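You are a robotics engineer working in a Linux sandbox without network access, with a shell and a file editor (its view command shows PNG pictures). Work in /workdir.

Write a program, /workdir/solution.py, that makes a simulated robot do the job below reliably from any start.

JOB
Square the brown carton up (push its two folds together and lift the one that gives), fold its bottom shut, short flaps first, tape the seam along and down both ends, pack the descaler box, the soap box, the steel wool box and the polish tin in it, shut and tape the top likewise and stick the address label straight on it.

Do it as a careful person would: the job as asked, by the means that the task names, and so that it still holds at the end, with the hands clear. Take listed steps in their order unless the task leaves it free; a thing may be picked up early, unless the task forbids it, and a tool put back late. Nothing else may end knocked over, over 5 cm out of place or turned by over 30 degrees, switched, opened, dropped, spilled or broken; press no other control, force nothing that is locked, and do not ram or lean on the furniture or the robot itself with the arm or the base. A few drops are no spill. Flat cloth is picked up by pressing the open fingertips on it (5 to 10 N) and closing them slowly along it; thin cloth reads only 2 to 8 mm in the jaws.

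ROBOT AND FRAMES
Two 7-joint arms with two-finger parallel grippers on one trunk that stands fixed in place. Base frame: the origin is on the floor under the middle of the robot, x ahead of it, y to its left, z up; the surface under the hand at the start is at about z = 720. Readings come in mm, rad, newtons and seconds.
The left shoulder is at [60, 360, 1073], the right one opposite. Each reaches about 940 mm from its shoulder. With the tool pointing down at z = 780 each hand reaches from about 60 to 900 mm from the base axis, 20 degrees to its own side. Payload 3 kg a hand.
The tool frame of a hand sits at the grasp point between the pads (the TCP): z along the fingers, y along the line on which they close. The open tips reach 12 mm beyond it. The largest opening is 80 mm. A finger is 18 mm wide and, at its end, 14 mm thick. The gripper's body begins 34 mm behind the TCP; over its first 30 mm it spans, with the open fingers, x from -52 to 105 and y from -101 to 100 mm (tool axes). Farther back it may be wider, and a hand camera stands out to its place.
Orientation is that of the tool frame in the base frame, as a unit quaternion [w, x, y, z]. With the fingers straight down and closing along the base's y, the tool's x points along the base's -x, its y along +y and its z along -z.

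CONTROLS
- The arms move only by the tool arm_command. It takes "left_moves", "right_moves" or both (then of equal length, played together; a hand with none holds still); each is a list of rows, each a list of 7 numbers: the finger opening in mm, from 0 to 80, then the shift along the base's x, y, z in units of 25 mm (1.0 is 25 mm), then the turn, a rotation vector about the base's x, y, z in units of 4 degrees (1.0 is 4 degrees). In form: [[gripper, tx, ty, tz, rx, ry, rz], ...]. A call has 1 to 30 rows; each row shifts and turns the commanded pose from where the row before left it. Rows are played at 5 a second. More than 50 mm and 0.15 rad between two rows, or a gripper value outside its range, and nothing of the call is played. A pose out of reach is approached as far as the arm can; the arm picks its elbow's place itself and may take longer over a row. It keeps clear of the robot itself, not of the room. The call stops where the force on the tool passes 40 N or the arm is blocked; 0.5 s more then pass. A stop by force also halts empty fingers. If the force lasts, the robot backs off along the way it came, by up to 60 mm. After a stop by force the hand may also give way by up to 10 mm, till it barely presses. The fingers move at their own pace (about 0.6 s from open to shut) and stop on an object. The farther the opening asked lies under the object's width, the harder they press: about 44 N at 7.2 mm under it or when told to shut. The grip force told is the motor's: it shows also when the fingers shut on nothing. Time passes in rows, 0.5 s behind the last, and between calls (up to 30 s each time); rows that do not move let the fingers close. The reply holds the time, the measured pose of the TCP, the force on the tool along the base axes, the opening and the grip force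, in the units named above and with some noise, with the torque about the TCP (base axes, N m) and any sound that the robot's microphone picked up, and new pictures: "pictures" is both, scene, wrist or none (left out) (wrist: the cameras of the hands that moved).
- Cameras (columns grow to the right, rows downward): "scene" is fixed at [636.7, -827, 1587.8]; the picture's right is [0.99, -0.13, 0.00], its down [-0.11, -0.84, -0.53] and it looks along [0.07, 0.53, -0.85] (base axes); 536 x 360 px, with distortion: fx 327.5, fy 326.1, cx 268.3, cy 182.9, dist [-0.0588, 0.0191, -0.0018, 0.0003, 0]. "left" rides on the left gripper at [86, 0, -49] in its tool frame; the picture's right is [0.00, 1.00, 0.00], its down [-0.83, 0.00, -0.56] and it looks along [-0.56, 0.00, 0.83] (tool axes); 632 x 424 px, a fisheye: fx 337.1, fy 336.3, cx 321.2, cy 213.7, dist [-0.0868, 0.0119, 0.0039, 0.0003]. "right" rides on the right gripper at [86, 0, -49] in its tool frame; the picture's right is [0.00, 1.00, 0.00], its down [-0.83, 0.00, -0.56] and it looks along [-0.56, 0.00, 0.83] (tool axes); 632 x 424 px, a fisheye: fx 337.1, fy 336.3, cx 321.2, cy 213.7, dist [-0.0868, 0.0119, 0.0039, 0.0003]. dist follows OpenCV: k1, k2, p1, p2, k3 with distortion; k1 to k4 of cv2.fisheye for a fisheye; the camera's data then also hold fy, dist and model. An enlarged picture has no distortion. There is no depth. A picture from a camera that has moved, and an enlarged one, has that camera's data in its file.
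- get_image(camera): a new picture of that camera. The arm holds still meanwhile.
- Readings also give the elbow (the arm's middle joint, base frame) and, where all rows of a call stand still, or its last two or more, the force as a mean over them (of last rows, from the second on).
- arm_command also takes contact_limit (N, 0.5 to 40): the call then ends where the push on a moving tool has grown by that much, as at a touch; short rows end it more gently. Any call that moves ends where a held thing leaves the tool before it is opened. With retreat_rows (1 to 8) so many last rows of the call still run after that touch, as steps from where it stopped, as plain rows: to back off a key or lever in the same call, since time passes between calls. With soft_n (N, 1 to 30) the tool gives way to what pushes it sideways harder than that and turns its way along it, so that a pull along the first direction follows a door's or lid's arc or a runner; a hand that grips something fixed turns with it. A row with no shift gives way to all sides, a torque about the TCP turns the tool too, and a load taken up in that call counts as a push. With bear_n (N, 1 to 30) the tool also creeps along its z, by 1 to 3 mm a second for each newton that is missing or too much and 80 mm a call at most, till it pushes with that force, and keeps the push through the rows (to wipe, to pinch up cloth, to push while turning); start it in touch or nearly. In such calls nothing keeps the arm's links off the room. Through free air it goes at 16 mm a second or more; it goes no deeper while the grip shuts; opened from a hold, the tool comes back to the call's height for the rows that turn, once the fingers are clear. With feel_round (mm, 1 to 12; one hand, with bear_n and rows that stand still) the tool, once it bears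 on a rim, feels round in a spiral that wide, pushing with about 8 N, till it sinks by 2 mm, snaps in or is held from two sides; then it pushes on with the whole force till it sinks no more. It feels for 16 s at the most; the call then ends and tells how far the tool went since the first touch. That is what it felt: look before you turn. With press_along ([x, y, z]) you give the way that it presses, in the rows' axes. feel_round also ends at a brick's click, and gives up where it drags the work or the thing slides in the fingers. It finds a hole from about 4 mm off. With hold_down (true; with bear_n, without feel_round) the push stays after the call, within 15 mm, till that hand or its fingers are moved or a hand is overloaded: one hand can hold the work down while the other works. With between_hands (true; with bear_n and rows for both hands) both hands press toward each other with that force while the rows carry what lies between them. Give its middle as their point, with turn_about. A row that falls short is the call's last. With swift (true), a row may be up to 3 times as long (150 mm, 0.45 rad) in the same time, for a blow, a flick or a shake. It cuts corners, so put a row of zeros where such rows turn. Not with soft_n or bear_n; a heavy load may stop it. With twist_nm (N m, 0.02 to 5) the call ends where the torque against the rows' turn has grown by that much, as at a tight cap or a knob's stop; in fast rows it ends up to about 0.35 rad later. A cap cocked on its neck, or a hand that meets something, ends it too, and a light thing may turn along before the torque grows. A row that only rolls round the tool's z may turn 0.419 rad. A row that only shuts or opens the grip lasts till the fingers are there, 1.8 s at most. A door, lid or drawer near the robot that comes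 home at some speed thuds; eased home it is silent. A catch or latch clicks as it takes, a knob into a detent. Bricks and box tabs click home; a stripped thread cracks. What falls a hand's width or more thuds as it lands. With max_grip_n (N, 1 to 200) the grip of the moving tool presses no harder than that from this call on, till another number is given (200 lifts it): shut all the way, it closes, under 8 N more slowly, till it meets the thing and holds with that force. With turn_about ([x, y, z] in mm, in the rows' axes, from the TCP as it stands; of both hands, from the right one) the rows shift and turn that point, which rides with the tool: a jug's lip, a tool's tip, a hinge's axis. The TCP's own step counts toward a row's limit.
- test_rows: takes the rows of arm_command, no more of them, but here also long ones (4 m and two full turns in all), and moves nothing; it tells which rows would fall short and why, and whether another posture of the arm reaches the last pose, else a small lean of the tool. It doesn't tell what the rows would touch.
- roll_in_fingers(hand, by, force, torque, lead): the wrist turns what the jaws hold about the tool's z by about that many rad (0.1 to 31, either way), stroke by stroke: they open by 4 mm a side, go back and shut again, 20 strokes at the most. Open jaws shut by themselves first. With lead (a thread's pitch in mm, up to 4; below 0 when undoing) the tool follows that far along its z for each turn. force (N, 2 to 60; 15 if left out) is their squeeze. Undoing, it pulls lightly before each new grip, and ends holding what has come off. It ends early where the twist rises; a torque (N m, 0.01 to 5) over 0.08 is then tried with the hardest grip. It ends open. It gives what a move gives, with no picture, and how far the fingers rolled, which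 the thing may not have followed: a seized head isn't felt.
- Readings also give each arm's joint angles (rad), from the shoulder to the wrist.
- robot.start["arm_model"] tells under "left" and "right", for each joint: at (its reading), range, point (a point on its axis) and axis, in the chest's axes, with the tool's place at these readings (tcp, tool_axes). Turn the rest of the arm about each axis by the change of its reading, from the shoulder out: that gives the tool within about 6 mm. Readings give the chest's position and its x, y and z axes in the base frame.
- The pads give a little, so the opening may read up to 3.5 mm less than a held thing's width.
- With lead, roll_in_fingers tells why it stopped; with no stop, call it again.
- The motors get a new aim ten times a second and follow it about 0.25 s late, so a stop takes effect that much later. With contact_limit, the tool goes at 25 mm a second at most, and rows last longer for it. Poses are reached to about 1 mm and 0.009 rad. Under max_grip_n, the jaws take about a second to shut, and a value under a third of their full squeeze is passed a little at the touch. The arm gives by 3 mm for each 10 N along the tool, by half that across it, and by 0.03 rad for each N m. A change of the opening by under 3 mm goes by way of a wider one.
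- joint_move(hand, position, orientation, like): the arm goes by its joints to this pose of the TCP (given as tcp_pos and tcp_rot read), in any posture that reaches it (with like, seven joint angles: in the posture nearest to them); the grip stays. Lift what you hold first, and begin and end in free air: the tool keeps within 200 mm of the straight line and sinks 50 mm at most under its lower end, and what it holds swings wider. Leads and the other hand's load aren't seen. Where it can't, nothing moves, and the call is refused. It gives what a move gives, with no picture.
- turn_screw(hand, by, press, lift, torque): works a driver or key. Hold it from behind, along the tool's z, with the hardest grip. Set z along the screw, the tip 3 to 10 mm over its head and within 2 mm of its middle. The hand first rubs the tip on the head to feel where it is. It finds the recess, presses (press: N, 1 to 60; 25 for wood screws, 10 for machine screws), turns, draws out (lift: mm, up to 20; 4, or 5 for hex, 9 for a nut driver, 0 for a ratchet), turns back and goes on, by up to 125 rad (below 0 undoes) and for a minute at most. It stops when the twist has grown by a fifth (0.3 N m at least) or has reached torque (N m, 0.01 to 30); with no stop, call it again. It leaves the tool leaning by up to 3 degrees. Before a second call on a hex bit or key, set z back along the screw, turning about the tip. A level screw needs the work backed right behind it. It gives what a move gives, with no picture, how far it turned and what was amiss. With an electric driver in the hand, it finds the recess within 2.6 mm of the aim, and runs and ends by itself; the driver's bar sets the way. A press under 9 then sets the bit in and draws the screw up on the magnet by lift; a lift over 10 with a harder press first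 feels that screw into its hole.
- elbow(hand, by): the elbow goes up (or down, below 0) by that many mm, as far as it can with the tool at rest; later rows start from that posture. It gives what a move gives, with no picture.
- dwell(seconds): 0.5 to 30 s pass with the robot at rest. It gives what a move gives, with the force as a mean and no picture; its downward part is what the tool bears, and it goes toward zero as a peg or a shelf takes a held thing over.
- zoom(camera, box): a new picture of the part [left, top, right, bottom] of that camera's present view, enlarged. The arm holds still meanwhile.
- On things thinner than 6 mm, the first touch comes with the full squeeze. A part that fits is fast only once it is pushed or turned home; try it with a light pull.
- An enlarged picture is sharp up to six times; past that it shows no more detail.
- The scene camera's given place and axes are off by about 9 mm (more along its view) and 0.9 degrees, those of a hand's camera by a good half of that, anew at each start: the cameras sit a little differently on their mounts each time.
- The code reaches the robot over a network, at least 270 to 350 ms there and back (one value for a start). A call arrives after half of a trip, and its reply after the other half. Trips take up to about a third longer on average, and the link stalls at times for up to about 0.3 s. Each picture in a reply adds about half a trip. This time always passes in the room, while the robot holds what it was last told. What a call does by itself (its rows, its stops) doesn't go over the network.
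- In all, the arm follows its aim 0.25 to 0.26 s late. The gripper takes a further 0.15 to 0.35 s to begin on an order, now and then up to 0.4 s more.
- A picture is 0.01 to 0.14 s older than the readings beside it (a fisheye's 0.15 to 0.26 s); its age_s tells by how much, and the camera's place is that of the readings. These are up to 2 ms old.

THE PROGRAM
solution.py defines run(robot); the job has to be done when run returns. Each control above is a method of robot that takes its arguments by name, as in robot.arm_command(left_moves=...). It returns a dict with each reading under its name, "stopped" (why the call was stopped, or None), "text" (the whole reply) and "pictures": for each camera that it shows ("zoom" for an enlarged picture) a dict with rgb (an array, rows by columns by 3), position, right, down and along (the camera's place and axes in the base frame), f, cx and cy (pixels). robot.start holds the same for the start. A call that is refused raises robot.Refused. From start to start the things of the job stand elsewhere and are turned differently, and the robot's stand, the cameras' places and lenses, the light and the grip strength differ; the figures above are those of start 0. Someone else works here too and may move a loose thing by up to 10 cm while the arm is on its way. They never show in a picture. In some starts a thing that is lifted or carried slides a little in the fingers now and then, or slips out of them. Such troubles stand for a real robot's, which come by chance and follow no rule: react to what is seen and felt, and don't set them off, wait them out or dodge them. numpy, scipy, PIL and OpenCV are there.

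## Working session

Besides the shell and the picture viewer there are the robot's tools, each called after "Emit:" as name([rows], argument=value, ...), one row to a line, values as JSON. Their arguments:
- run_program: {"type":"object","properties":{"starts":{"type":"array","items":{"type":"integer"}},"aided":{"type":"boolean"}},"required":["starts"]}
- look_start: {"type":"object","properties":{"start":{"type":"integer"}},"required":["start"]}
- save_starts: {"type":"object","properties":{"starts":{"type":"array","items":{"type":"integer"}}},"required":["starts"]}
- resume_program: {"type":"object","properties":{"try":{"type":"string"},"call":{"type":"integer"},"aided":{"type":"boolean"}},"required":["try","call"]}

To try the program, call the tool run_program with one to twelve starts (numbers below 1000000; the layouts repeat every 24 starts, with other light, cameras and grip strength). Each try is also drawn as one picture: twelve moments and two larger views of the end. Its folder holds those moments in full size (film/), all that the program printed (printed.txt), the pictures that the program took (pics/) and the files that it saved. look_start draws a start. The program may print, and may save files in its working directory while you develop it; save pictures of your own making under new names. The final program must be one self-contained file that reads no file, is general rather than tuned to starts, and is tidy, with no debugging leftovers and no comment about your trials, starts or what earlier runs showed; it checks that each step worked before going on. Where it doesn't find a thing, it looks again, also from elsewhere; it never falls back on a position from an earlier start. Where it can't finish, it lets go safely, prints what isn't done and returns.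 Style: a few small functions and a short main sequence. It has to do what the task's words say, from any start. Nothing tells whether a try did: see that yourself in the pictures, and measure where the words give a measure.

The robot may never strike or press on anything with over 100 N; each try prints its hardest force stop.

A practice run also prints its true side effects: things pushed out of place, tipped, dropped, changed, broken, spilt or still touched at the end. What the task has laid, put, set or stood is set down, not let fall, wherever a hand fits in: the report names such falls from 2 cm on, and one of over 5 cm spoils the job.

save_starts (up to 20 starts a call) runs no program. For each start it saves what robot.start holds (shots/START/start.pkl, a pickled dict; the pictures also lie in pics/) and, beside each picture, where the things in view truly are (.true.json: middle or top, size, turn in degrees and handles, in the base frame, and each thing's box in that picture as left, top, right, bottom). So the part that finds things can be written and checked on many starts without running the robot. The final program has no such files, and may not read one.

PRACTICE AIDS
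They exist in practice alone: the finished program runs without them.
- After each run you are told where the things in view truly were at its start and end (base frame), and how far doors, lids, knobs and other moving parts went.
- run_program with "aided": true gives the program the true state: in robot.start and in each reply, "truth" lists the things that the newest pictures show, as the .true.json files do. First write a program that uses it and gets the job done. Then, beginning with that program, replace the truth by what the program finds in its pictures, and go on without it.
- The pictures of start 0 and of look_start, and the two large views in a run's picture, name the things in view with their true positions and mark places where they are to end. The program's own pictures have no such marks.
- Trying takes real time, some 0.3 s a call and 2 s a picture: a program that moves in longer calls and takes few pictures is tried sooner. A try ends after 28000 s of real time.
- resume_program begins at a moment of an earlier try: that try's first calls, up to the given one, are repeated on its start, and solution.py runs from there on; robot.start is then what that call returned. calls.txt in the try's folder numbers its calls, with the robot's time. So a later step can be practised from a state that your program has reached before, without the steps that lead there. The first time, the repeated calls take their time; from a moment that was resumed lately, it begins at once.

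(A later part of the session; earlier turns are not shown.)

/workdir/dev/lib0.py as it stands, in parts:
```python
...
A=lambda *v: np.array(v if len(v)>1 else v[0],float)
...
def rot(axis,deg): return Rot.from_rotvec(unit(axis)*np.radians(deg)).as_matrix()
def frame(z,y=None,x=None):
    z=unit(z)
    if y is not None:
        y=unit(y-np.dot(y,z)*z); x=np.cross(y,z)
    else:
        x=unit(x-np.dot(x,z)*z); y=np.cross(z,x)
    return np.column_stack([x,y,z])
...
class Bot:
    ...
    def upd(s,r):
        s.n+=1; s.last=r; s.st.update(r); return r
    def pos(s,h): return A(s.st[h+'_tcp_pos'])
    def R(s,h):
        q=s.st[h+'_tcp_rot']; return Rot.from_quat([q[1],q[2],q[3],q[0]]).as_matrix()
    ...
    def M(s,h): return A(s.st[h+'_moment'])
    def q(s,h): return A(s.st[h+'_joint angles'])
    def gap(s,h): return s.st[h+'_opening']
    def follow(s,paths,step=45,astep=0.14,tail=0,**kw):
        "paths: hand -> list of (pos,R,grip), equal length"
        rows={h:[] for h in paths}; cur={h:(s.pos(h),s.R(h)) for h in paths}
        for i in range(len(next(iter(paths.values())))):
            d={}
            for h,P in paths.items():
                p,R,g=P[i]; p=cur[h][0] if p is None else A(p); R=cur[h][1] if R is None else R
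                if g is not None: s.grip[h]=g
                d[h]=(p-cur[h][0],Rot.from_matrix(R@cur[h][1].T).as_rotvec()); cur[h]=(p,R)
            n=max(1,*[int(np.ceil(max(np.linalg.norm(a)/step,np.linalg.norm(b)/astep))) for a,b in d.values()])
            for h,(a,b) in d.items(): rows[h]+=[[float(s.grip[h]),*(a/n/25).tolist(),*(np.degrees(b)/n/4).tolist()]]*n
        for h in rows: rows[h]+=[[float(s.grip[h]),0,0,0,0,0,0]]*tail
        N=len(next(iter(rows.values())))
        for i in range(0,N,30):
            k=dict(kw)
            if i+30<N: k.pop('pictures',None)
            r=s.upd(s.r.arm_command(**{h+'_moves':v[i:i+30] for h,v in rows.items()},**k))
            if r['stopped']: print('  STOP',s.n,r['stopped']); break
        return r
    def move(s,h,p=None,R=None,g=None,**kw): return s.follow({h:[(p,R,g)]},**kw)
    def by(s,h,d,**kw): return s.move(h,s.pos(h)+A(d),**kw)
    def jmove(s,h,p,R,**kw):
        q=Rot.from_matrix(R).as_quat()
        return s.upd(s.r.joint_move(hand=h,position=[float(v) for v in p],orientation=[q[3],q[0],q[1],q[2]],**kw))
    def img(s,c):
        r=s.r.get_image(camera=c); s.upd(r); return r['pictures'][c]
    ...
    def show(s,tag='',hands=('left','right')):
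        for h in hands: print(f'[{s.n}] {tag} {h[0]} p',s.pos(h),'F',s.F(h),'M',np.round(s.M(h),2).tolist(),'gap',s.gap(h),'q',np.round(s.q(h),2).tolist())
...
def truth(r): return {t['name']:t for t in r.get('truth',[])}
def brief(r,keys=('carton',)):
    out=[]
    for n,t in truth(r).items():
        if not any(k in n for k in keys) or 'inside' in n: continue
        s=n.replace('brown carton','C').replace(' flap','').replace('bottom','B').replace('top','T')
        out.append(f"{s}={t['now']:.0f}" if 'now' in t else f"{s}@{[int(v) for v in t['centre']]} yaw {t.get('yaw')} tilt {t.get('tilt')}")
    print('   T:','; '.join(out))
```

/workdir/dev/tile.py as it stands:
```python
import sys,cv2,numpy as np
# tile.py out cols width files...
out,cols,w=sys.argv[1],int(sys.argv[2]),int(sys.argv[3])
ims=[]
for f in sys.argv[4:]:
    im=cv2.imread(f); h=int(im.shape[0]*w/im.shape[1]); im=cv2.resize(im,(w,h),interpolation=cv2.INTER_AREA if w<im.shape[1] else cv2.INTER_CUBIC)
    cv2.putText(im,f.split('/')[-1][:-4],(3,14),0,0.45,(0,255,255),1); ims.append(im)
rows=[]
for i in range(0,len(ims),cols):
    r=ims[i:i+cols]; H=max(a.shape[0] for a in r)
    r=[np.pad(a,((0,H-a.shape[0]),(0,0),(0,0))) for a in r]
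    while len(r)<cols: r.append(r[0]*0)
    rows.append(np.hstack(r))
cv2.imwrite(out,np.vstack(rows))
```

View /workdir/view/a.png

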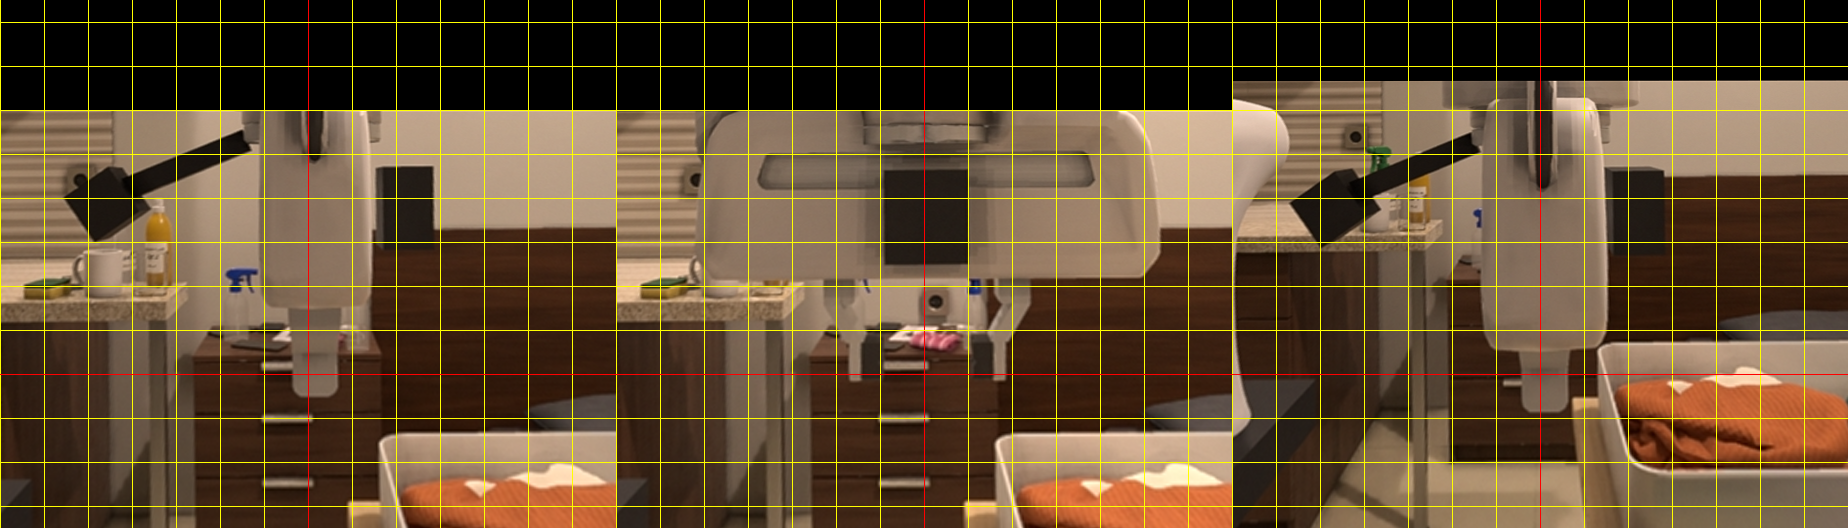

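```bash
cd /workdir; cat >> dev/lib0.py <<'E'
def part(b,n):
    t=truth(b.last).get('brown carton '+n if n else 'brown carton'); return None if t is None else t.get('now',t['centre'])
def wall(b):
    for n in ('left wall','right wall','back wall'):
        a=part(b,n)
        if a is not None: return a if n!='back wall' else round(180-a,1)
E
cat > dev/e1.py <<'E'
def run(robot):
    b=Bot(robot); h='right'; l='left'
    b.by(l,(0,10,100))
    z=rot(Z,-20)@X; R=frame(z,x=np.cross(Z,z))
    b.jmove(l,(420,-200,800),R,like=[1.37,1.11,-0.27,1.76,-2.19,1.2,1.48])
    G=A(472,-230,721.8)
    b.move(l,G-45*z,R,g=20,tail=2,pictures='wrist'); b.move(l,G,R,step=15); b.move(l,g=0,tail=3,pictures='both'); b.show('pinch',[l]); brief(b.last)
    F=A(595,-361,722)
    def P(a,r=150):
        a=np.radians(a); e=A(0,-np.cos(a),np.sin(a)); n=A(0,-np.sin(a),-np.cos(a))
        return F+r*e+3*n+A(0,-9,12 if a>1.57 else 0)
    b.by(h,(0,-8,-22)); 
    b.move(h,P(22,172)+A(0,0,0),step=10)
    b.follow({h:[(P(a,172-(a-22)*.3),None,0) for a in range(26,91,8)]},tail=5,pictures='scene'); print(90,wall(b),b.F(h),b.F(l),b.M(l))
    for top in (90,110,130,150):
        b.follow({h:[(P(a),None,0) for a in range(90,top+1,10)]},step=15,tail=5,pictures='scene'); print('to',top,wall(b),b.F(h),b.F(l),b.M(l))
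        b.follow({h:[(P(a),None,0) for a in range(top,top-71,-10)]},step=15,tail=5,pictures='scene'); print('  back',wall(b),b.F(h),b.F(l),b.M(l))
        if top<150: b.follow({h:[(P(a),None,0) for a in range(top-70,91,10)]},step=15)
    b.upd(robot.dwell(seconds=10)); b.img('scene'); print('later',wall(b))
E
cat dev/lib0.py dev/e1.py > solution.py
```

```text
(no output)
```

Emit:
resume_program(try="runs/011_start21", call=50, aided=true)

```text
start 21: the program ran to its end; ended at 174 s after 21 calls; force stops 0; side effects: none; picture: runs/013_start21/film.png
truly, at the start (base frame, mm): brown carton middle [710.0, -250.0, 722.0], turned -90.0 degrees; descaler box middle [735.0, 70.0, 751.0], turned 0.0 degrees; brown carton inside top [665.0, -250.0, 808.0], turned -90.0 degrees; soap box middle [625.0, 70.0, 742.0], turned 0.0 degrees; steel wool box middle [735.0, -22.0, 747.0], turned 0.0 degrees; polish tin middle [625.0, -22.0, 741.0], turned -90.0 degrees; address label middle [884.0, 25.0, 795.0], turned -90.0 degrees; brown carton back bottom flap middle [616.0, -420.0, 732.0], turned to 0.0 degrees (shut 90.0, open 0.0); brown carton back wall middle [710.0, -420.0, 732.0], turned to 178.0 degrees (shut 90.0, open 0.0); grey board middle [680.0, 25.0, 723.0], turned -90.0 degrees; brown carton front bottom flap middle [616.0, -250.0, 722.0], turned to 0.0 degrees (shut 90.0, open 0.0); brown carton left bottom flap middle [620.0, -215.0, 729.0], turned to 0.0 degrees (shut 90.0, open 0.0); brown carton left wall middle [710.0, -215.0, 729.0], turned to 2.0 degrees (shut 90.0, open 0.0); brown carton back top flap middle [804.0, -420.0, 732.0], turned to 0.0 degrees (shut 90.0, open 0.0); orange t-shirt middle [678.0, 315.0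, 751.0]; brown carton front top flap middle [804.0, -250.0, 722.0], turned to 0.0 degrees (shut 90.0, open 0.0)
truly, at the end (base frame, mm): descaler box middle [735.0, 70.0, 751.0], turned 0.0 degrees; brown carton inside top [579.0, -245.0, 809.0], turned -89.0 degrees; soap box middle [625.0, 70.0, 742.0], turned 0.0 degrees; steel wool box middle [735.0, -22.0, 747.0], turned 0.0 degrees; polish tin middle [625.0, -22.0, 741.0], turned -90.0 degrees; address label middle [884.0, 25.0, 795.0], turned -90.0 degrees; brown carton front bottom flap middle [530.0, -246.0, 722.0], turned to -0.1 degrees (shut 90.0, open 0.0); brown carton left bottom flap middle [533.0, -209.0, 741.0], turned to 0.3 degrees (shut 90.0, open 0.0); brown carton back wall middle [626.0, -412.0, 757.0], turned to 169.5 degrees (shut 90.0, open 0.0); brown carton back bottom flap middle [532.0, -413.0, 757.0], turned to -0.0 degrees (shut 90.0, open 0.0); brown carton right wall middle [627.0, -449.0, 737.0], turned to 10.5 degrees (shut 90.0, open 0.0); brown carton right bottom flap middle [537.0, -450.0, 737.0], turned to -0.0 degrees (shut 90.0, open 0.0); brown carton left wall middle [623.0, -208.0, 741.0], turned to 10.5 degrees (shut 90.0, open 0.0); brown carton back top flap middle [720.0, -411.0, 757.0], turned to 0.1 degrees (shut 90.0, open 0.0); brown carton right top flap middle [716.0, -447.0, 737.0], turned to -0.1 degrees (shut 90.0, open 0.0); brown carton left top flap middle [713.0, -207.0, 741.0], turned to -0.2 degrees (shut 90.0, open 0.0)
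truly, parts that move: brown carton back bottom flap turns from 90 (shut) to 0 (open) degrees: 0 at the start, 0 to 0 on the way, -0 at the end; brown carton back wall turns from 90 (shut) to 0 (open) degrees: 178 at the start, 114.9 to 178 on the way, 169.5 at the end; brown carton front bottom flap turns from 90 (shut) to 0 (open) degrees: 0 at the start, -0.1 to 0.1 on the way, -0.1 at the end; brown carton left bottom flap turns from 90 (shut) to 0 (open) degrees: 0 at the start, 0 to 0.3 on the way, 0.3 at the end; brown carton left wall turns from 90 (shut) to 0 (open) degrees: 2 at the start, 2 to 65.1 on the way, 10.5 at the end; brown carton back top flap turns from 90 (shut) to 0 (open) degrees: 0 at the start, 0 to 0.1 on the way, 0.1 at the end; brown carton front top flap turns from 90 (shut) to 0 (open) degrees: 0 at the start, 0 to 0.9 on the way, 0.9 at the end; brown carton left top flap turns from 90 (shut) to 0 (open) degrees: 0 at the start, -0.2 to 0 on the way, -0.2 at the end
[5] pinch l p [ 472.1 -227.1  721.9] F [ 0.  -0.1 -0.6] M [0.01, -0.02, 0.02] gap 0.1 q [1.34, 1.16, -0.22, 1.6, -2.16, 1.18, 1.37]
   T: C front B=-0; C left B=0; C right wall=10; C right B=-0; C back wall=170; C back B=-0; C left wall=10; C right T=-0; C back T=0
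90 10.5 [ 0.5 -0.2 -0.6] [ 0.  -0.4 -0.1] [0. 0. 0.]
to 90 10.5 [ 0.2 -0.3  0.9] [0.4 0.3 0.3] [-0.  0.  0.]
  back 10.5 [-0.5  0.8  0.2] [0.2 0.1 0.5] [ 0.  0. -0.]
to 110 10.5 [ 0.9  0.  -0.6] [ 0.   0.1 -0.5] [ 0.  0. -0.]
  back 10.5 [ 0.   0.2 -0.1] [ 0.5 -0.4  0.2] [ 0.  0. -0.]
to 130 10.5 [ 0.2  0.  -0.7] [ 0.4 -1.3 -0.4] [ 0.  0. -0.]
  back 10.5 [0.8 0.5 1.1] [0.1 0.4 0.8] [ 0. -0. -0.]
to 150 10.5 [-0.1  0.3  0.1] [-0.4 -0.2  0.3] [-0. -0.  0.]
  back 10.5 [-0.3  0.2  0.1] [-0.3 -0.8 -0.2] [-0.  0.  0.]
later 10.5
```

```bash
cd /workdir; python3 dev/tile.py view/a.png 2 632 $(ls runs/013_start21/pics/*_left.png | sort | tail -2)
```

```text
(no output)
```

View /workdir/view/a.png

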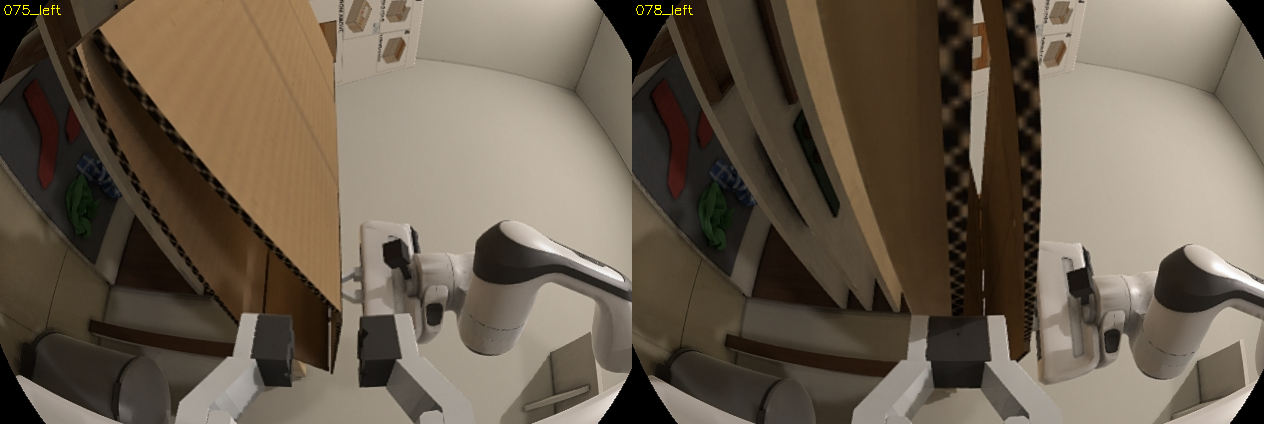

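```bash
cd /workdir; python3 - <<'E'
s=open('dev/e1.py').read()
s=s.replace("rot(Z,-20)@X","rot(Z,-8)@X").replace("G=A(472,-230,721.8)","G=A(474,-310,721.5)").replace("g=20,tail=2,pictures='wrist'","g=13,tail=3,pictures='both'").replace("b.move(l,G,R,step=15)","print(wall(b)); b.move(l,G,R,step=15)")
s=s.replace("b.by(h,(0,-8,-22)); ","b.by(h,(0,-12,0)); b.by(h,(0,0,-45)); b.move(h,P(8,172),step=10); b.move(h,P(14,172),step=10)")
open('dev/e1.py','w').write(s)
E
cat dev/lib0.py dev/e1.py > solution.py
```

```text
(no output)
```

Emit:
resume_program(try="runs/011_start21", call=50, aided=true)

```text
start 21: the program ran to its end; ended at 176 s after 24 calls; force stops 0; side effects: none; picture: runs/014_start21/film.png
truly, at the start (base frame, mm): brown carton middle [710.0, -250.0, 722.0], turned -90.0 degrees; descaler box middle [735.0, 70.0, 751.0], turned 0.0 degrees; brown carton inside top [665.0, -250.0, 808.0], turned -90.0 degrees; soap box middle [625.0, 70.0, 742.0], turned 0.0 degrees; steel wool box middle [735.0, -22.0, 747.0], turned 0.0 degrees; polish tin middle [625.0, -22.0, 741.0], turned -90.0 degrees; address label middle [884.0, 25.0, 795.0], turned -90.0 degrees; brown carton back bottom flap middle [616.0, -420.0, 732.0], turned to 0.0 degrees (shut 90.0, open 0.0); brown carton back wall middle [710.0, -420.0, 732.0], turned to 178.0 degrees (shut 90.0, open 0.0); grey board middle [680.0, 25.0, 723.0], turned -90.0 degrees; brown carton front bottom flap middle [616.0, -250.0, 722.0], turned to 0.0 degrees (shut 90.0, open 0.0); brown carton left bottom flap middle [620.0, -215.0, 729.0], turned to 0.0 degrees (shut 90.0, open 0.0); brown carton left wall middle [710.0, -215.0, 729.0], turned to 2.0 degrees (shut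 90.0, open 0.0); brown carton back top flap middle [804.0, -420.0, 732.0], turned to 0.0 degrees (shut 90.0, open 0.0); orange t-shirt middle [678.0, 315.0, 751.0]; brown carton front top flap middle [804.0, -250.0, 722.0], turned to 0.0 degrees (shut 90.0, open 0.0)
truly, at the end (base frame, mm): brown carton middle [595.0, -230.0, 722.0], turned -90.0 degrees; descaler box middle [735.0, 70.0, 751.0], turned 0.0 degrees; brown carton inside top [550.0, -230.0, 808.0], turned -90.0 degrees; soap box middle [625.0, 70.0, 742.0], turned 0.0 degrees; steel wool box middle [735.0, -22.0, 747.0], turned 0.0 degrees; polish tin middle [625.0, -22.0, 741.0], turned -90.0 degrees; address label middle [884.0, 25.0, 795.0], turned -90.0 degrees; brown carton left bottom flap middle [505.0, -193.0, 740.0], turned to 0.0 degrees (shut 90.0, open 0.0); brown carton front bottom flap middle [501.0, -230.0, 722.0], turned to 0.1 degrees (shut 90.0, open 0.0); brown carton back wall middle [595.0, -397.0, 754.0], turned to 170.5 degrees (shut 90.0, open 0.0); brown carton right wall middle [595.0, -434.0, 736.0], turned to 9.5 degrees (shut 90.0, open 0.0); brown carton back top flap middle [689.0, -397.0, 754.0], turned to 0.0 degrees (shut 90.0, open 0.0); brown carton back bottom flap middle [501.0, -397.0, 754.0], turned to 0.0 degrees (shut 90.0, open 0.0); brown carton right bottom flap middle [505.0, -434.0, 736.0], turned to -0.0 degrees (shut 90.0, open 0.0); brown carton left wall middle [595.0, -193.0, 740.0], turned to 9.5 degrees (shut 90.0, open 0.0); brown carton front top flap middle [689.0, -229.0, 722.0], turned to 0.0 degrees (shut 90.0, open 0.0)
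truly, parts that move: brown carton back bottom flap turns from 90 (shut) to 0 (open) degrees: 0 at the start, 0 to 0 on the way, 0 at the end; brown carton back wall turns from 90 (shut) to 0 (open) degrees: 178 at the start, 160.4 to 178 on the way, 170.5 at the end; brown carton front bottom flap turns from 90 (shut) to 0 (open) degrees: 0 at the start, 0 to 0.1 on the way, 0.1 at the end; brown carton left bottom flap turns from 90 (shut) to 0 (open) degrees: 0 at the start, 0 to 0 on the way, 0 at the end; brown carton left wall turns from 90 (shut) to 0 (open) degrees: 2 at the start, 2 to 19.6 on the way, 9.5 at the end; brown carton back top flap turns from 90 (shut) to 0 (open) degrees: 0 at the start, 0 to 0 on the way, 0 at the end; brown carton front top flap turns from 90 (shut) to 0 (open) degrees: 0 at the start, 0 to 0 on the way, 0 at the end; brown carton left top flap turns from 90 (shut) to 0 (open) degrees: 0 at the start, 0 to 0 on the way, 0 at the end
18.8
[5] pinch l p [ 421.7 -224.5  781.8] F [-0.8 -0.5 -0.8] M [-0.03, 0.0, 0.04] gap 0.0 q [1.41, 1.0, -0.16, 1.7, -1.88, 1.3, 1.2]
   T: C@[595, -241, 722] yaw -90.0 tilt 0; C left B=0; C front B=0; C right wall=19; C right B=-0; C back wall=161; C back B=0; C back T=0; C left wall=19
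90 19.0 [-1.1 -0.9  0.3] [ 0.6  0.4 -0.4] [-0.  0.  0.]
to 90 19.0 [-0.4 -0.4 -0.8] [ 0.1 -0.9  0. ] [ 0. -0.  0.]
  back 9.5 [-0.6  0.4  0.3] [-0.5 -0.1 -0.9] [-0.  0. -0.]
to 110 9.5 [-0.6  0.4  0.1] [ 0.5  0.8 -0.4] [-0.  0. -0.]
  back 9.5 [-0.7 -0.7  0. ] [-0.4 -0.2 -0.1] [-0. -0.  0.]
to 130 9.5 [ 1.  -0.9  0. ] [0.4 0.7 0.1] [0. 0. 0.]
  back 9.5 [-0.5  0.2 -0.1] [ 0.3  0.3 -0.8] [0. 0. 0.]
to 150 9.5 [ 0.9 -0.2 -0.1] [ 0.2 -0.1  0. ] [ 0. -0.  0.]
  back 9.5 [ 0.7 -0.6  0. ] [-0.5  1.2  0.2] [ 0.  0. -0.]
later 9.5
```

```bash
cd /workdir; python3 - <<'E'
s=open('dev/lib0.py').read()
s=s.replace("""            if r['stopped']: print('  STOP',s.n,r['stopped']); break
        return r""","""            if r['stopped']: print('  STOP',s.n,r['stopped'][:110]); break
            ex=r['text'].split('chest axes')[1].split('\\n')[1:]
            if ex: print('  TXT',s.n,ex)
        if not r['stopped'] and 'bear_n' not in kw:
            for h in cur:
                e=np.linalg.norm(cur[h][0]-s.pos(h)); a=np.degrees(Rot.from_matrix(cur[h][1]@s.R(h).T).magnitude())
                if e>6 or a>3: print('  SHORT',s.n,h,round(e),round(a),np.round(s.q(h),2).tolist())
        return r""")
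open('dev/lib0.py','w').write(s)
E
cat > dev/e1.py <<'E'
def run(robot):
    b=Bot(robot); h='right'; l='left'
    b.by(l,(0,10,100))
    z=rot(Z,-8)@X; R=frame(z,x=np.cross(Z,z))
    r=b.jmove(l,(420,-200,800),R,like=[1.37,1.11,-0.27,1.76,-2.19,1.2,1.48]); print(r['text'])
    G=A(474,-310,721.5)
    b.move(l,G-45*z,R,g=13,tail=3,pictures='both'); print(b.last['text'])
    b.move(h,(600,-600,950))
    b.move(l,G-45*z,R,g=13,tail=3,pictures='both'); print(b.last['text'])
E
cat dev/lib0.py dev/e1.py > solution.py
```

```text
(no output)
```

Emit:
resume_program(try="runs/011_start21", call=50, aided=true)

```text
start 21: the program ran to its end; ended at 112 s after 5 calls; force stops 0; side effects: none; picture: runs/015_start21/film.png
truly, at the start (base frame, mm): brown carton middle [710.0, -250.0, 722.0], turned -90.0 degrees; descaler box middle [735.0, 70.0, 751.0], turned 0.0 degrees; brown carton inside top [665.0, -250.0, 808.0], turned -90.0 degrees; soap box middle [625.0, 70.0, 742.0], turned 0.0 degrees; steel wool box middle [735.0, -22.0, 747.0], turned 0.0 degrees; polish tin middle [625.0, -22.0, 741.0], turned -90.0 degrees; address label middle [884.0, 25.0, 795.0], turned -90.0 degrees; brown carton back bottom flap middle [616.0, -420.0, 732.0], turned to 0.0 degrees (shut 90.0, open 0.0); brown carton back wall middle [710.0, -420.0, 732.0], turned to 178.0 degrees (shut 90.0, open 0.0); grey board middle [680.0, 25.0, 723.0], turned -90.0 degrees; brown carton front bottom flap middle [616.0, -250.0, 722.0], turned to 0.0 degrees (shut 90.0, open 0.0); brown carton left bottom flap middle [620.0, -215.0, 729.0], turned to 0.0 degrees (shut 90.0, open 0.0); brown carton left wall middle [710.0, -215.0, 729.0], turned to 2.0 degrees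 (shut 90.0, open 0.0); brown carton back top flap middle [804.0, -420.0, 732.0], turned to 0.0 degrees (shut 90.0, open 0.0); orange t-shirt middle [678.0, 315.0, 751.0]; brown carton front top flap middle [804.0, -250.0, 722.0], turned to 0.0 degrees (shut 90.0, open 0.0)
truly, at the end (base frame, mm): brown carton middle [595.0, -241.0, 722.0], turned -90.0 degrees; descaler box middle [735.0, 70.0, 751.0], turned 0.0 degrees; brown carton inside top [550.0, -242.0, 808.0], turned -90.0 degrees; soap box middle [625.0, 70.0, 742.0], turned 0.0 degrees; steel wool box middle [735.0, -22.0, 747.0], turned 0.0 degrees; polish tin middle [625.0, -22.0, 741.0], turned -90.0 degrees; address label middle [884.0, 25.0, 795.0], turned -90.0 degrees; brown carton left bottom flap middle [505.0, -202.0, 753.0], turned to 0.0 degrees (shut 90.0, open 0.0); brown carton front bottom flap middle [501.0, -242.0, 722.0], turned to 0.1 degrees (shut 90.0, open 0.0); brown carton left wall middle [594.0, -201.0, 753.0], turned to 18.8 degrees (shut 90.0, open 0.0); brown carton back bottom flap middle [502.0, -403.0, 780.0], turned to 0.0 degrees (shut 90.0, open 0.0); brown carton right bottom flap middle [506.0, -443.0, 749.0], turned to -0.0 degrees (shut 90.0, open 0.0); brown carton back wall middle [596.0, -402.0, 780.0], turned to 161.2 degrees (shut 90.0, open 0.0); brown carton right wall middle [596.0, -443.0, 749.0], turned to 18.8 degrees (shut 90.0, open 0.0); brown carton left top flap middle [684.0, -201.0, 753.0], turned to 0.0 degrees (shut 90.0, open 0.0); blue tape gun middle [740.0, -665.0, 749.0], turned 10.0 degrees
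truly, parts that move: brown carton back bottom flap turns from 90 (shut) to 0 (open) degrees: 0 at the start, 0 to 0 on the way, 0 at the end; brown carton back wall turns from 90 (shut) to 0 (open) degrees: 178 at the start, 161.2 to 178 on the way, 161.2 at the end; brown carton front bottom flap turns from 90 (shut) to 0 (open) degrees: 0 at the start, 0 to 0.1 on the way, 0.1 at the end; brown carton left bottom flap turns from 90 (shut) to 0 (open) degrees: 0 at the start, 0 to 0 on the way, 0 at the end; brown carton left wall turns from 90 (shut) to 0 (open) degrees: 2 at the start, 2 to 18.8 on the way, 18.8 at the end; brown carton back top flap turns from 90 (shut) to 0 (open) degrees: 0 at the start, 0 to 0 on the way, 0 at the end; brown carton front top flap turns from 90 (shut) to 0 (open) degrees: 0 at the start, 0 to 0 on the way, 0 at the end; brown carton left top flap turns from 90 (shut) to 0 (open) degrees: 0 at the start, 0 to 0 on the way, 0 at the end
r_force: 35.0
left_joint angles: [1.433, 0.918, -0.187, 1.827, -1.885, 1.295, 1.237]
left_elbow: [115.2, 63.6, 1199.5]
right_tcp_pos: [590.4, -543.8, 790.0]
right_tcp_rot: [0.002, 0.707, 0.707, 0.001]
right_contact_force: [0.5, -0.6, -0.4]
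right_moment: [-0.01, 0.02, 0.01]
right_opening: 0.0
right_finger_force: 34.3
right_joint angles: [-0.021, 0.55, -0.288, 2.152, 0.328, 0.476, 1.009]
right_elbow: [292.3, -388.9, 1301.6]
chest position: [-0.2, 0.1, 1073.1]
chest axes: [[1.0, 0.0, 0.0], [0.0, 1.0, 0.0], [0.0, 0.0, 1.0]]
  SHORT 3 left 101 0 [1.42, 1.0, -0.17, 1.71, -1.87, 1.29, 1.21]
clock: 108.5
left_tcp_pos: [422.5, -224.0, 782.6]
left_tcp_rot: [0.534, 0.532, 0.465, 0.463]
left_contact_force: [-0.5, 0.0, 0.4]
left_moment: [0.03, -0.02, 0.01]
left_opening: 12.8
left_finger_force: 0.0
left_joint angles: [1.419, 1.004, -0.169, 1.707, -1.869, 1.288, 1.208]
left_elbow: [120.7, 57.2, 1172.6]
left hand out of reach, approached as far as the arm can: row 1 (row 1: the arm would meet the robot's body; short by 16.0 mm and 0.0 rad)
right_tcp_pos: [590.6, -543.5, 790.0]
right_tcp_rot: [0.002, 0.707, 0.707, 0.001]
right_contact_force: [0.0, -0.2, 0.1]
right_moment: [-0.02, 0.01, -0.02]
right_opening: 0.0
right_finger_force: 34.6
right_joint angles: [-0.021, 0.55, -0.288, 2.152, 0.328, 0.476, 1.011]
right_elbow: [292.3, -388.9, 1301.6]
left joints allow a turn about the tool's z of: [4.887, -0.873]
chest position: [-0.1, 0.1, 1073.1]
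chest axes: [[1.0, 0.0, 0.0], [0.0, 1.0, 0.0], [0.0, 0.0, 1.0]]
  SHORT 5 left 100 0 [1.42, 1.0, -0.17, 1.71, -1.87, 1.29, 1.21]
clock: 111.5
left_tcp_pos: [422.2, -224.1, 782.2]
left_tcp_rot: [0.534, 0.532, 0.465, 0.463]
left_contact_force: [-0.5, 0.1, -0.1]
left_moment: [-0.03, -0.02, -0.01]
left_opening: 12.8
left_finger_force: 0.0
left_joint angles: [1.419, 1.004, -0.169, 1.707, -1.869, 1.29, 1.208]
left_elbow: [119.6, 51.5, 1174.5]
left hand out of reach, approached as far as the arm can: row 1 (row 1: the arm would meet the robot's body; short by 33.0 mm and 0.0 rad)
right_tcp_pos: [596.7, -598.3, 952.0]
right_tcp_rot: [0.002, 0.707, 0.707, 0.001]
right_contact_force: [-0.1, -0.6, -0.2]
right_moment: [-0.01, 0.01, 0.01]
right_opening: 0.0
right_finger_force: 34.3
right_joint angles: [-0.005, 0.281, -0.428, 2.056, 0.157, 0.833, 1.045]
right_elbow: [219.0, -393.9, 1356.5]
left joints allow a turn about the tool's z of: [4.887, -0.873]
chest position: [-0.1, 0.1, 1073.1]
chest axes: [[1.0, 0.0, 0.0], [0.0, 1.0, 0.0], [0.0, 0.0, 1.0]]
```

```bash
cd /workdir; cat > dev/e1.py <<'E'
def run(robot):
    b=Bot(robot); h='right'; l='left'
    b.by(l,(0,10,100))
    z=rot(Z,-19)@X; R=frame(z,x=np.cross(Z,z))
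    b.jmove(l,(440,-200,800),R,like=[1.37,1.11,-0.27,1.76,-2.19,1.2,1.48])
    G=A(468,-300,721.5)
    b.move(l,G-30*z,R,g=13,tail=3); b.move(l,G,R,step=10); b.move(l,g=0,tail=3,pictures='both'); b.show('pinch',[l]); brief(b.last)
    if b.gap(l)<.5: return
    F=A(575,-361,722)
    def P(a):
        r=np.interp(a,(19,70,100),(170,170,150)); dz=np.interp(a,(19,70,95),(4,4,12))
        a=np.radians(a); e=A(0,-np.cos(a),np.sin(a)); n=A(0,-np.sin(a),-np.cos(a))
        return F+r*e+2*n+A(0,-8,dz)
    b.move(h,P(19)+A(0,-10,0)); b.move(h,P(19),step=5)
    def go(a0,a1):
        b.follow({h:[(P(a),None,0) for a in np.linspace(a0,a1,abs(a1-a0)//7+2)[1:]]},step=15,tail=8,pictures='scene'); print(a1,'->',wall(b),b.F(h),b.F(l),np.round(b.M(l),2).tolist())
    seq=[19,45,90,30,110,50,130,70,150,80]
    for a0,a1 in zip(seq,seq[1:]): go(a0,a1)
    b.upd(robot.dwell(seconds=10)); b.img('scene'); print('later',wall(b))
E
cat dev/lib0.py dev/e1.py > solution.py
```

```text
(no output)
```

Emit:
resume_program(try="runs/011_start21", call=50, aided=true)

```text
start 21: the program ran to its end; ended at 179 s after 20 calls; force stops 2, the hardest at 52 N; side effects: parcel right is still touched; parcel front bottom is still touched; picture: runs/016_start21/film.png
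truly, at the start (base frame, mm): brown carton middle [710.0, -250.0, 722.0], turned -90.0 degrees; descaler box middle [735.0, 70.0, 751.0], turned 0.0 degrees; brown carton inside top [665.0, -250.0, 808.0], turned -90.0 degrees; soap box middle [625.0, 70.0, 742.0], turned 0.0 degrees; steel wool box middle [735.0, -22.0, 747.0], turned 0.0 degrees; polish tin middle [625.0, -22.0, 741.0], turned -90.0 degrees; address label middle [884.0, 25.0, 795.0], turned -90.0 degrees; brown carton back bottom flap middle [616.0, -420.0, 732.0], turned to 0.0 degrees (shut 90.0, open 0.0); brown carton back wall middle [710.0, -420.0, 732.0], turned to 178.0 degrees (shut 90.0, open 0.0); grey board middle [680.0, 25.0, 723.0], turned -90.0 degrees; brown carton front bottom flap middle [616.0, -250.0, 722.0], turned to 0.0 degrees (shut 90.0, open 0.0); brown carton left bottom flap middle [620.0, -215.0, 729.0], turned to 0.0 degrees (shut 90.0, open 0.0); brown carton left wall middle [710.0, -215.0, 729.0], turned to 2.0 degrees (shut 90.0, open 0.0); brown carton back top flap middle [804.0, -420.0, 732.0], turned to 0.0 degrees (shut 90.0, open 0.0); orange t-shirt middle [678.0, 315.0, 751.0]; brown carton front top flap middle [804.0, -250.0, 722.0], turned to 0.0 degrees (shut 90.0, open 0.0)
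truly, at the end (base frame, mm): brown carton middle [597.0, -231.0, 722.0], turned -88.0 degrees; descaler box middle [735.0, 70.0, 751.0], turned 0.0 degrees; brown carton inside top [553.0, -233.0, 808.0], turned -88.0 degrees; soap box middle [625.0, 70.0, 742.0], turned 0.0 degrees; steel wool box middle [735.0, -22.0, 747.0], turned 0.0 degrees; address label middle [884.0, 25.0, 795.0], turned -90.0 degrees; brown carton front bottom flap middle [503.0, -235.0, 722.0], turned to 0.5 degrees (shut 90.0, open 0.0); brown carton right wall middle [600.0, -292.0, 785.0], turned to 135.0 degrees (shut 90.0, open 0.0); brown carton right bottom flap middle [510.0, -296.0, 785.0], turned to -0.0 degrees (shut 90.0, open 0.0); brown carton right top flap middle [689.0, -289.0, 785.0], turned to -0.0 degrees (shut 90.0, open 0.0); brown carton back wall middle [593.0, -111.0, 845.0], turned to 45.0 degrees (shut 90.0, open 0.0); brown carton back bottom flap middle [499.0, -114.0, 845.0], turned to 0.0 degrees (shut 90.0, open 0.0); brown carton front top flap middle [691.0, -227.0, 722.0], turned to 0.7 degrees (shut 90.0, open 0.0); brown carton back top flap middle [686.0, -107.0, 845.0], turned to 0.0 degrees (shut 90.0, open 0.0); brown carton left wall middle [590.0, -50.0, 782.0], turned to 135.0 degrees (shut 90.0, open 0.0); brown carton left bottom flap middle [500.0, -53.0, 782.0], turned to 0.0 degrees (shut 90.0, open 0.0)
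truly, parts that move: brown carton back bottom flap turns from 90 (shut) to 0 (open) degrees: 0 at the start, 0 to 0 on the way, 0 at the end; brown carton back wall turns from 90 (shut) to 0 (open) degrees: 178 at the start, 45 to 178 on the way, 45 at the end; brown carton front bottom flap turns from 90 (shut) to 0 (open) degrees: 0 at the start, -0.3 to 1.1 on the way, 0.5 at the end; brown carton left bottom flap turns from 90 (shut) to 0 (open) degrees: 0 at the start, 0 to 0 on the way, 0 at the end; brown carton left wall turns from 90 (shut) to 0 (open) degrees: 2 at the start, 2 to 135 on the way, 135 at the end; brown carton back top flap turns from 90 (shut) to 0 (open) degrees: 0 at the start, 0 to 0 on the way, 0 at the end; brown carton front top flap turns from 90 (shut) to 0 (open) degrees: 0 at the start, 0 to 0.7 on the way, 0.7 at the end; brown carton left top flap turns from 90 (shut) to 0 (open) degrees: 0 at the start, 0 to 0 on the way, 0 at the end
[5] pinch l p [ 466.6 -299.6  723.5] F [-0.6  0.1 -0.1] M [0.01, 0.06, -0.02] gap 3.0 q [1.18, 1.28, 0.02, 1.31, -2.22, 1.22, 1.12]
   T: C@[595, -241, 723] yaw -90.0 tilt 0; C front B=-0; C right wall=19; C left B=0; C back B=0; C right B=-0; C back wall=161; C right T=-0; C left wall=19; C back T=0
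45 -> 45.2 [ 1.5 -2.7  0.6] [-1.1  2.3 -0.1] [0.0, 0.1, 0.08]
90 -> 90.5 [-0.9  0.3  1.2] [-0.1  1.8  0.4] [-0.01, 0.09, 0.22]
30 -> 31.1 [ 1.6 -1.2  0.5] [-0.2  1.8 -0.2] [-0.02, 0.09, 0.13]
110 -> 110.3 [-0.4 -0.3  0. ] [-0.2  1.2  0.3] [-0.02, 0.05, 0.09]
50 -> 51.3 [0.1 0.  1.2] [0.2 0.  0.2] [-0.03, 0.06, 0.0]
130 -> 130.9 [ 0.3 -0.6 -0.1] [-0.8  0.5  0.5] [0.04, 0.08, 0.06]
70 -> 76.5 [0.  0.9 0.2] [-0.2  0.8  0.5] [0.01, 0.07, 0.0]
  STOP 17 stopped in row 23 (right hand): the force on the tool passed its limit at 52 N (the readings are from after th
150 -> 135.0 [ 1.6 -0.7  4.2] [ 0.4  1.6 -0.4] [-0.05, 0.09, 0.12]
  STOP 18 stopped in row 3 (right hand): the force on the tool passed its limit at 45 N (the readings are from after the
80 -> 135.0 [ 0.9 -0.3  5.3] [ 0.7  1.7 -0.9] [0.0, 0.07, 0.07]
later 135.0
```

```bash
cd /workdir; tail -1 runs/016_start21/calls.txt; cat > dev/e1.py <<'E'
def run(robot):
    b=Bot(robot); h='right'; l='left'
    F=A(575,-353,722)
    def P(a):
        r=np.interp(a,(19,70,100),(170,170,150)); dz=np.interp(a,(19,70,95),(4,4,12))
        a=np.radians(a); e=A(0,-np.cos(a),np.sin(a)); n=A(0,-np.sin(a),-np.cos(a))
        return F+r*e+2*n+A(0,-8,dz)
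    def go(a0,a1):
        b.follow({h:[(P(a),None,0) for a in np.linspace(a0,a1,abs(a1-a0)//7+2)[1:]]},step=15,tail=8,pictures='scene'); print(a1,'->',wall(b),b.F(h),b.F(l),np.round(b.M(l),2).tolist())
    b.by(h,(0,-5,5))
    seq=[130,100,65,90,65,100,65]
    for a0,a1 in zip(seq,seq[1:]): go(a0,a1)
    b.upd(robot.dwell(seconds=20)); b.img('scene'); print('later',wall(b))
    # flap test: right bottom flap, pushed inward
    b.move(h,(490,-420,830)); 
    H=A(548,-355,0)
    def Q(a,r=68):
        a=np.radians(a); return H+A(-r*np.cos(a),r*np.sin(a),0)+A(-np.sin(a),-np.cos(a),0)*8+A(0,0,815)
    R=frame(rot(Z,50)@X,y=Z)
    b.move(h,(450,-420,830)); b.move(h,Q(0)+A(0,-15,0),frame(A(.5,.85,-.15),y=Z),pictures='both'); brief(b.last)
    def fl(a0,a1):
        b.follow({h:[(Q(a),None,0) for a in np.linspace(a0,a1,abs(a1-a0)//7+2)[1:]]},step=15,tail=8,pictures='both'); print(a1,'->',part(b,'right bottom flap'),wall(b),b.F(h),np.round(b.M(h),2).tolist())
    seq=[0,30,-5,60,-5,85,-5]
    for a0,a1 in zip(seq,seq[1:]): fl(a0,a1)
E
cat dev/lib0.py dev/e1.py > solution.py
```

```text
70 178.4 s get_image
```

Emit:
resume_program(try="runs/016_start21", call=70, aided=true)

```text
start 21: the program ran to its end; ended at 263 s after 18 calls; force stops 2, the hardest at 53 N; side effects: parcel right bottom is still touched; parcel front bottom is still touched; picture: runs/017_start21/film.png
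truly, at the start (base frame, mm): brown carton middle [710.0, -250.0, 722.0], turned -90.0 degrees; descaler box middle [735.0, 70.0, 751.0], turned 0.0 degrees; brown carton inside top [665.0, -250.0, 808.0], turned -90.0 degrees; soap box middle [625.0, 70.0, 742.0], turned 0.0 degrees; steel wool box middle [735.0, -22.0, 747.0], turned 0.0 degrees; polish tin middle [625.0, -22.0, 741.0], turned -90.0 degrees; address label middle [884.0, 25.0, 795.0], turned -90.0 degrees; brown carton back bottom flap middle [616.0, -420.0, 732.0], turned to 0.0 degrees (shut 90.0, open 0.0); brown carton back wall middle [710.0, -420.0, 732.0], turned to 178.0 degrees (shut 90.0, open 0.0); grey board middle [680.0, 25.0, 723.0], turned -90.0 degrees; brown carton front bottom flap middle [616.0, -250.0, 722.0], turned to 0.0 degrees (shut 90.0, open 0.0); brown carton left bottom flap middle [620.0, -215.0, 729.0], turned to 0.0 degrees (shut 90.0, open 0.0); brown carton left wall middle [710.0, -215.0, 729.0], turned to 2.0 degrees (shut 90.0, open 0.0); brown carton back top flap middle [804.0, -420.0, 732.0], turned to 0.0 degrees (shut 90.0, open 0.0); orange t-shirt middle [678.0, 315.0, 751.0]; brown carton front top flap middle [804.0, -250.0, 722.0], turned to 0.0 degrees (shut 90.0, open 0.0)
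truly, at the end (base frame, mm): brown carton middle [594.0, -223.0, 722.0], turned -84.0 degrees; descaler box middle [735.0, 70.0, 751.0], turned 0.0 degrees; brown carton inside top [550.0, -228.0, 809.0], turned -84.0 degrees; soap box middle [625.0, 70.0, 742.0], turned 0.0 degrees; steel wool box middle [734.0, -12.0, 747.0], turned -6.0 degrees; polish tin middle [625.0, -22.0, 741.0], turned -90.0 degrees; address label middle [884.0, 25.0, 795.0], turned -90.0 degrees; brown carton right bottom flap middle [516.0, -344.0, 808.0], turned to 1.5 degrees (shut 90.0, open 0.0); brown carton front bottom flap middle [501.0, -233.0, 722.0], turned to -0.1 degrees (shut 90.0, open 0.0); brown carton right wall middle [606.0, -336.0, 809.0], turned to 95.5 degrees (shut 90.0, open 0.0); brown carton back bottom flap middle [499.0, -216.0, 894.0], turned to 1.3 degrees (shut 90.0, open 0.0); brown carton back wall middle [593.0, -207.0, 895.0], turned to 84.5 degrees (shut 90.0, open 0.0); brown carton left bottom flap middle [492.0, -103.0, 808.0], turned to 0.0 degrees (shut 90.0, open 0.0); brown carton right top flap middle [695.0, -327.0, 808.0], turned to -0.0 degrees (shut 90.0, open 0.0); brown carton front top flap middle [688.0, -214.0, 723.0], turned to 1.2 degrees (shut 90.0, open 0.0); brown carton left wall middle [581.0, -94.0, 808.0], turned to 95.5 degrees (shut 90.0, open 0.0)
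truly, parts that move: brown carton back bottom flap turns from 90 (shut) to 0 (open) degrees: 0 at the start, 0 to 6.3 on the way, 1.3 at the end; brown carton back wall turns from 90 (shut) to 0 (open) degrees: 178 at the start, 45 to 178 on the way, 84.5 at the end; brown carton front bottom flap turns from 90 (shut) to 0 (open) degrees: 0 at the start, -3.1 to 10.1 on the way, -0.1 at the end; brown carton left bottom flap turns from 90 (shut) to 0 (open) degrees: 0 at the start, 0 to 0 on the way, 0 at the end; brown carton left wall turns from 90 (shut) to 0 (open) degrees: 2 at the start, 2 to 135 on the way, 95.5 at the end; brown carton back top flap turns from 90 (shut) to 0 (open) degrees: 0 at the start, 0 to 0 on the way, 0 at the end; brown carton front top flap turns from 90 (shut) to 0 (open) degrees: 0 at the start, 0 to 1.2 on the way, 1.2 at the end; brown carton left top flap turns from 90 (shut) to 0 (open) degrees: 0 at the start, 0 to 0 on the way, 0 at the end
  TXT 1 ['stops so far: 2, the hardest at 53 N']
  TXT 2 ['stops so far: 2, the hardest at 53 N']
100 -> 100.5 [-0.6 -0.6 -0.2] [-1.2  0.2  0.2] [-0.01, 0.03, 0.05]
  TXT 3 ['stops so far: 2, the hardest at 53 N']
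65 -> 93.8 [-0.5  0.  -0.2] [-1.  -0.4  0.2] [0.03, -0.01, 0.04]
  TXT 4 ['stops so far: 2, the hardest at 53 N']
90 -> 93.8 [ 0.4 -0.5 -0.7] [-0.2 -0.5 -0.5] [-0.02, 0.01, -0.05]
  TXT 5 ['stops so far: 2, the hardest at 53 N']
65 -> 93.6 [-1.1  0.1 -0.4] [-0.1  0.  -0.1] [0.01, 0.02, -0.02]
  TXT 6 ['stops so far: 2, the hardest at 53 N']
100 -> 100.8 [ 0.5 -0.2 -0.5] [ 0.6 -0.7 -0.7] [-0.02, -0.02, -0.01]
  TXT 7 ['stops so far: 2, the hardest at 53 N']
65 -> 93.8 [-0.3 -0.3 -0.1] [ 0.4 -0.1 -0.5] [-0.01, 0.0, 0.03]
later 93.8
  TXT 10 ['stops so far: 2, the hardest at 53 N']
  TXT 11 ['stops so far: 2, the hardest at 53 N']
  TXT 12 ['stops so far: 2, the hardest at 53 N']
   T: C@[598, -231, 722] yaw -87.0 tilt 0; C right B=0; C front B=-0; C right wall=94; C back B=1; C left B=0; C back wall=86; C right T=-0; C front T=1; C left wall=94
  TXT 13 ['stops so far: 2, the hardest at 53 N']
30 -> 3.4 116.8 [ 0.1 -0.5  0.6] [0.03, -0.01, 0.03]
  TXT 14 ['stops so far: 2, the hardest at 53 N']
-5 -> 1.5 93.9 [-0.1 -0.2  0.4] [-0.03, 0.0, -0.04]
  TXT 15 ['stops so far: 2, the hardest at 53 N']
60 -> 5.8 128.9 [-5.3 -6.1  1.2] [-0.54, 0.56, -0.12]
  TXT 16 ['stops so far: 2, the hardest at 53 N']
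-5 -> 1.5 94.3 [-0.3 -0.8 -0.2] [-0.03, 0.02, 0.0]
  TXT 17 ['stops so far: 2, the hardest at 53 N']
  SHORT 17 right 10 4 [-0.43, 0.52, 0.19, 2.46, 1.8, 1.22, -1.4]
85 -> 7.3 128.9 [-22.  -12.1   8.7] [-1.05, 1.84, -0.06]
  TXT 18 ['stops so far: 2, the hardest at 53 N']
  SHORT 18 right 9 4 [-0.55, 0.52, 0.08, 2.5, 1.6, 1.37, -1.45]
-5 -> 1.5 95.5 [-0.4 -0.6 -1.1] [0.04, 0.01, 0.01]
```

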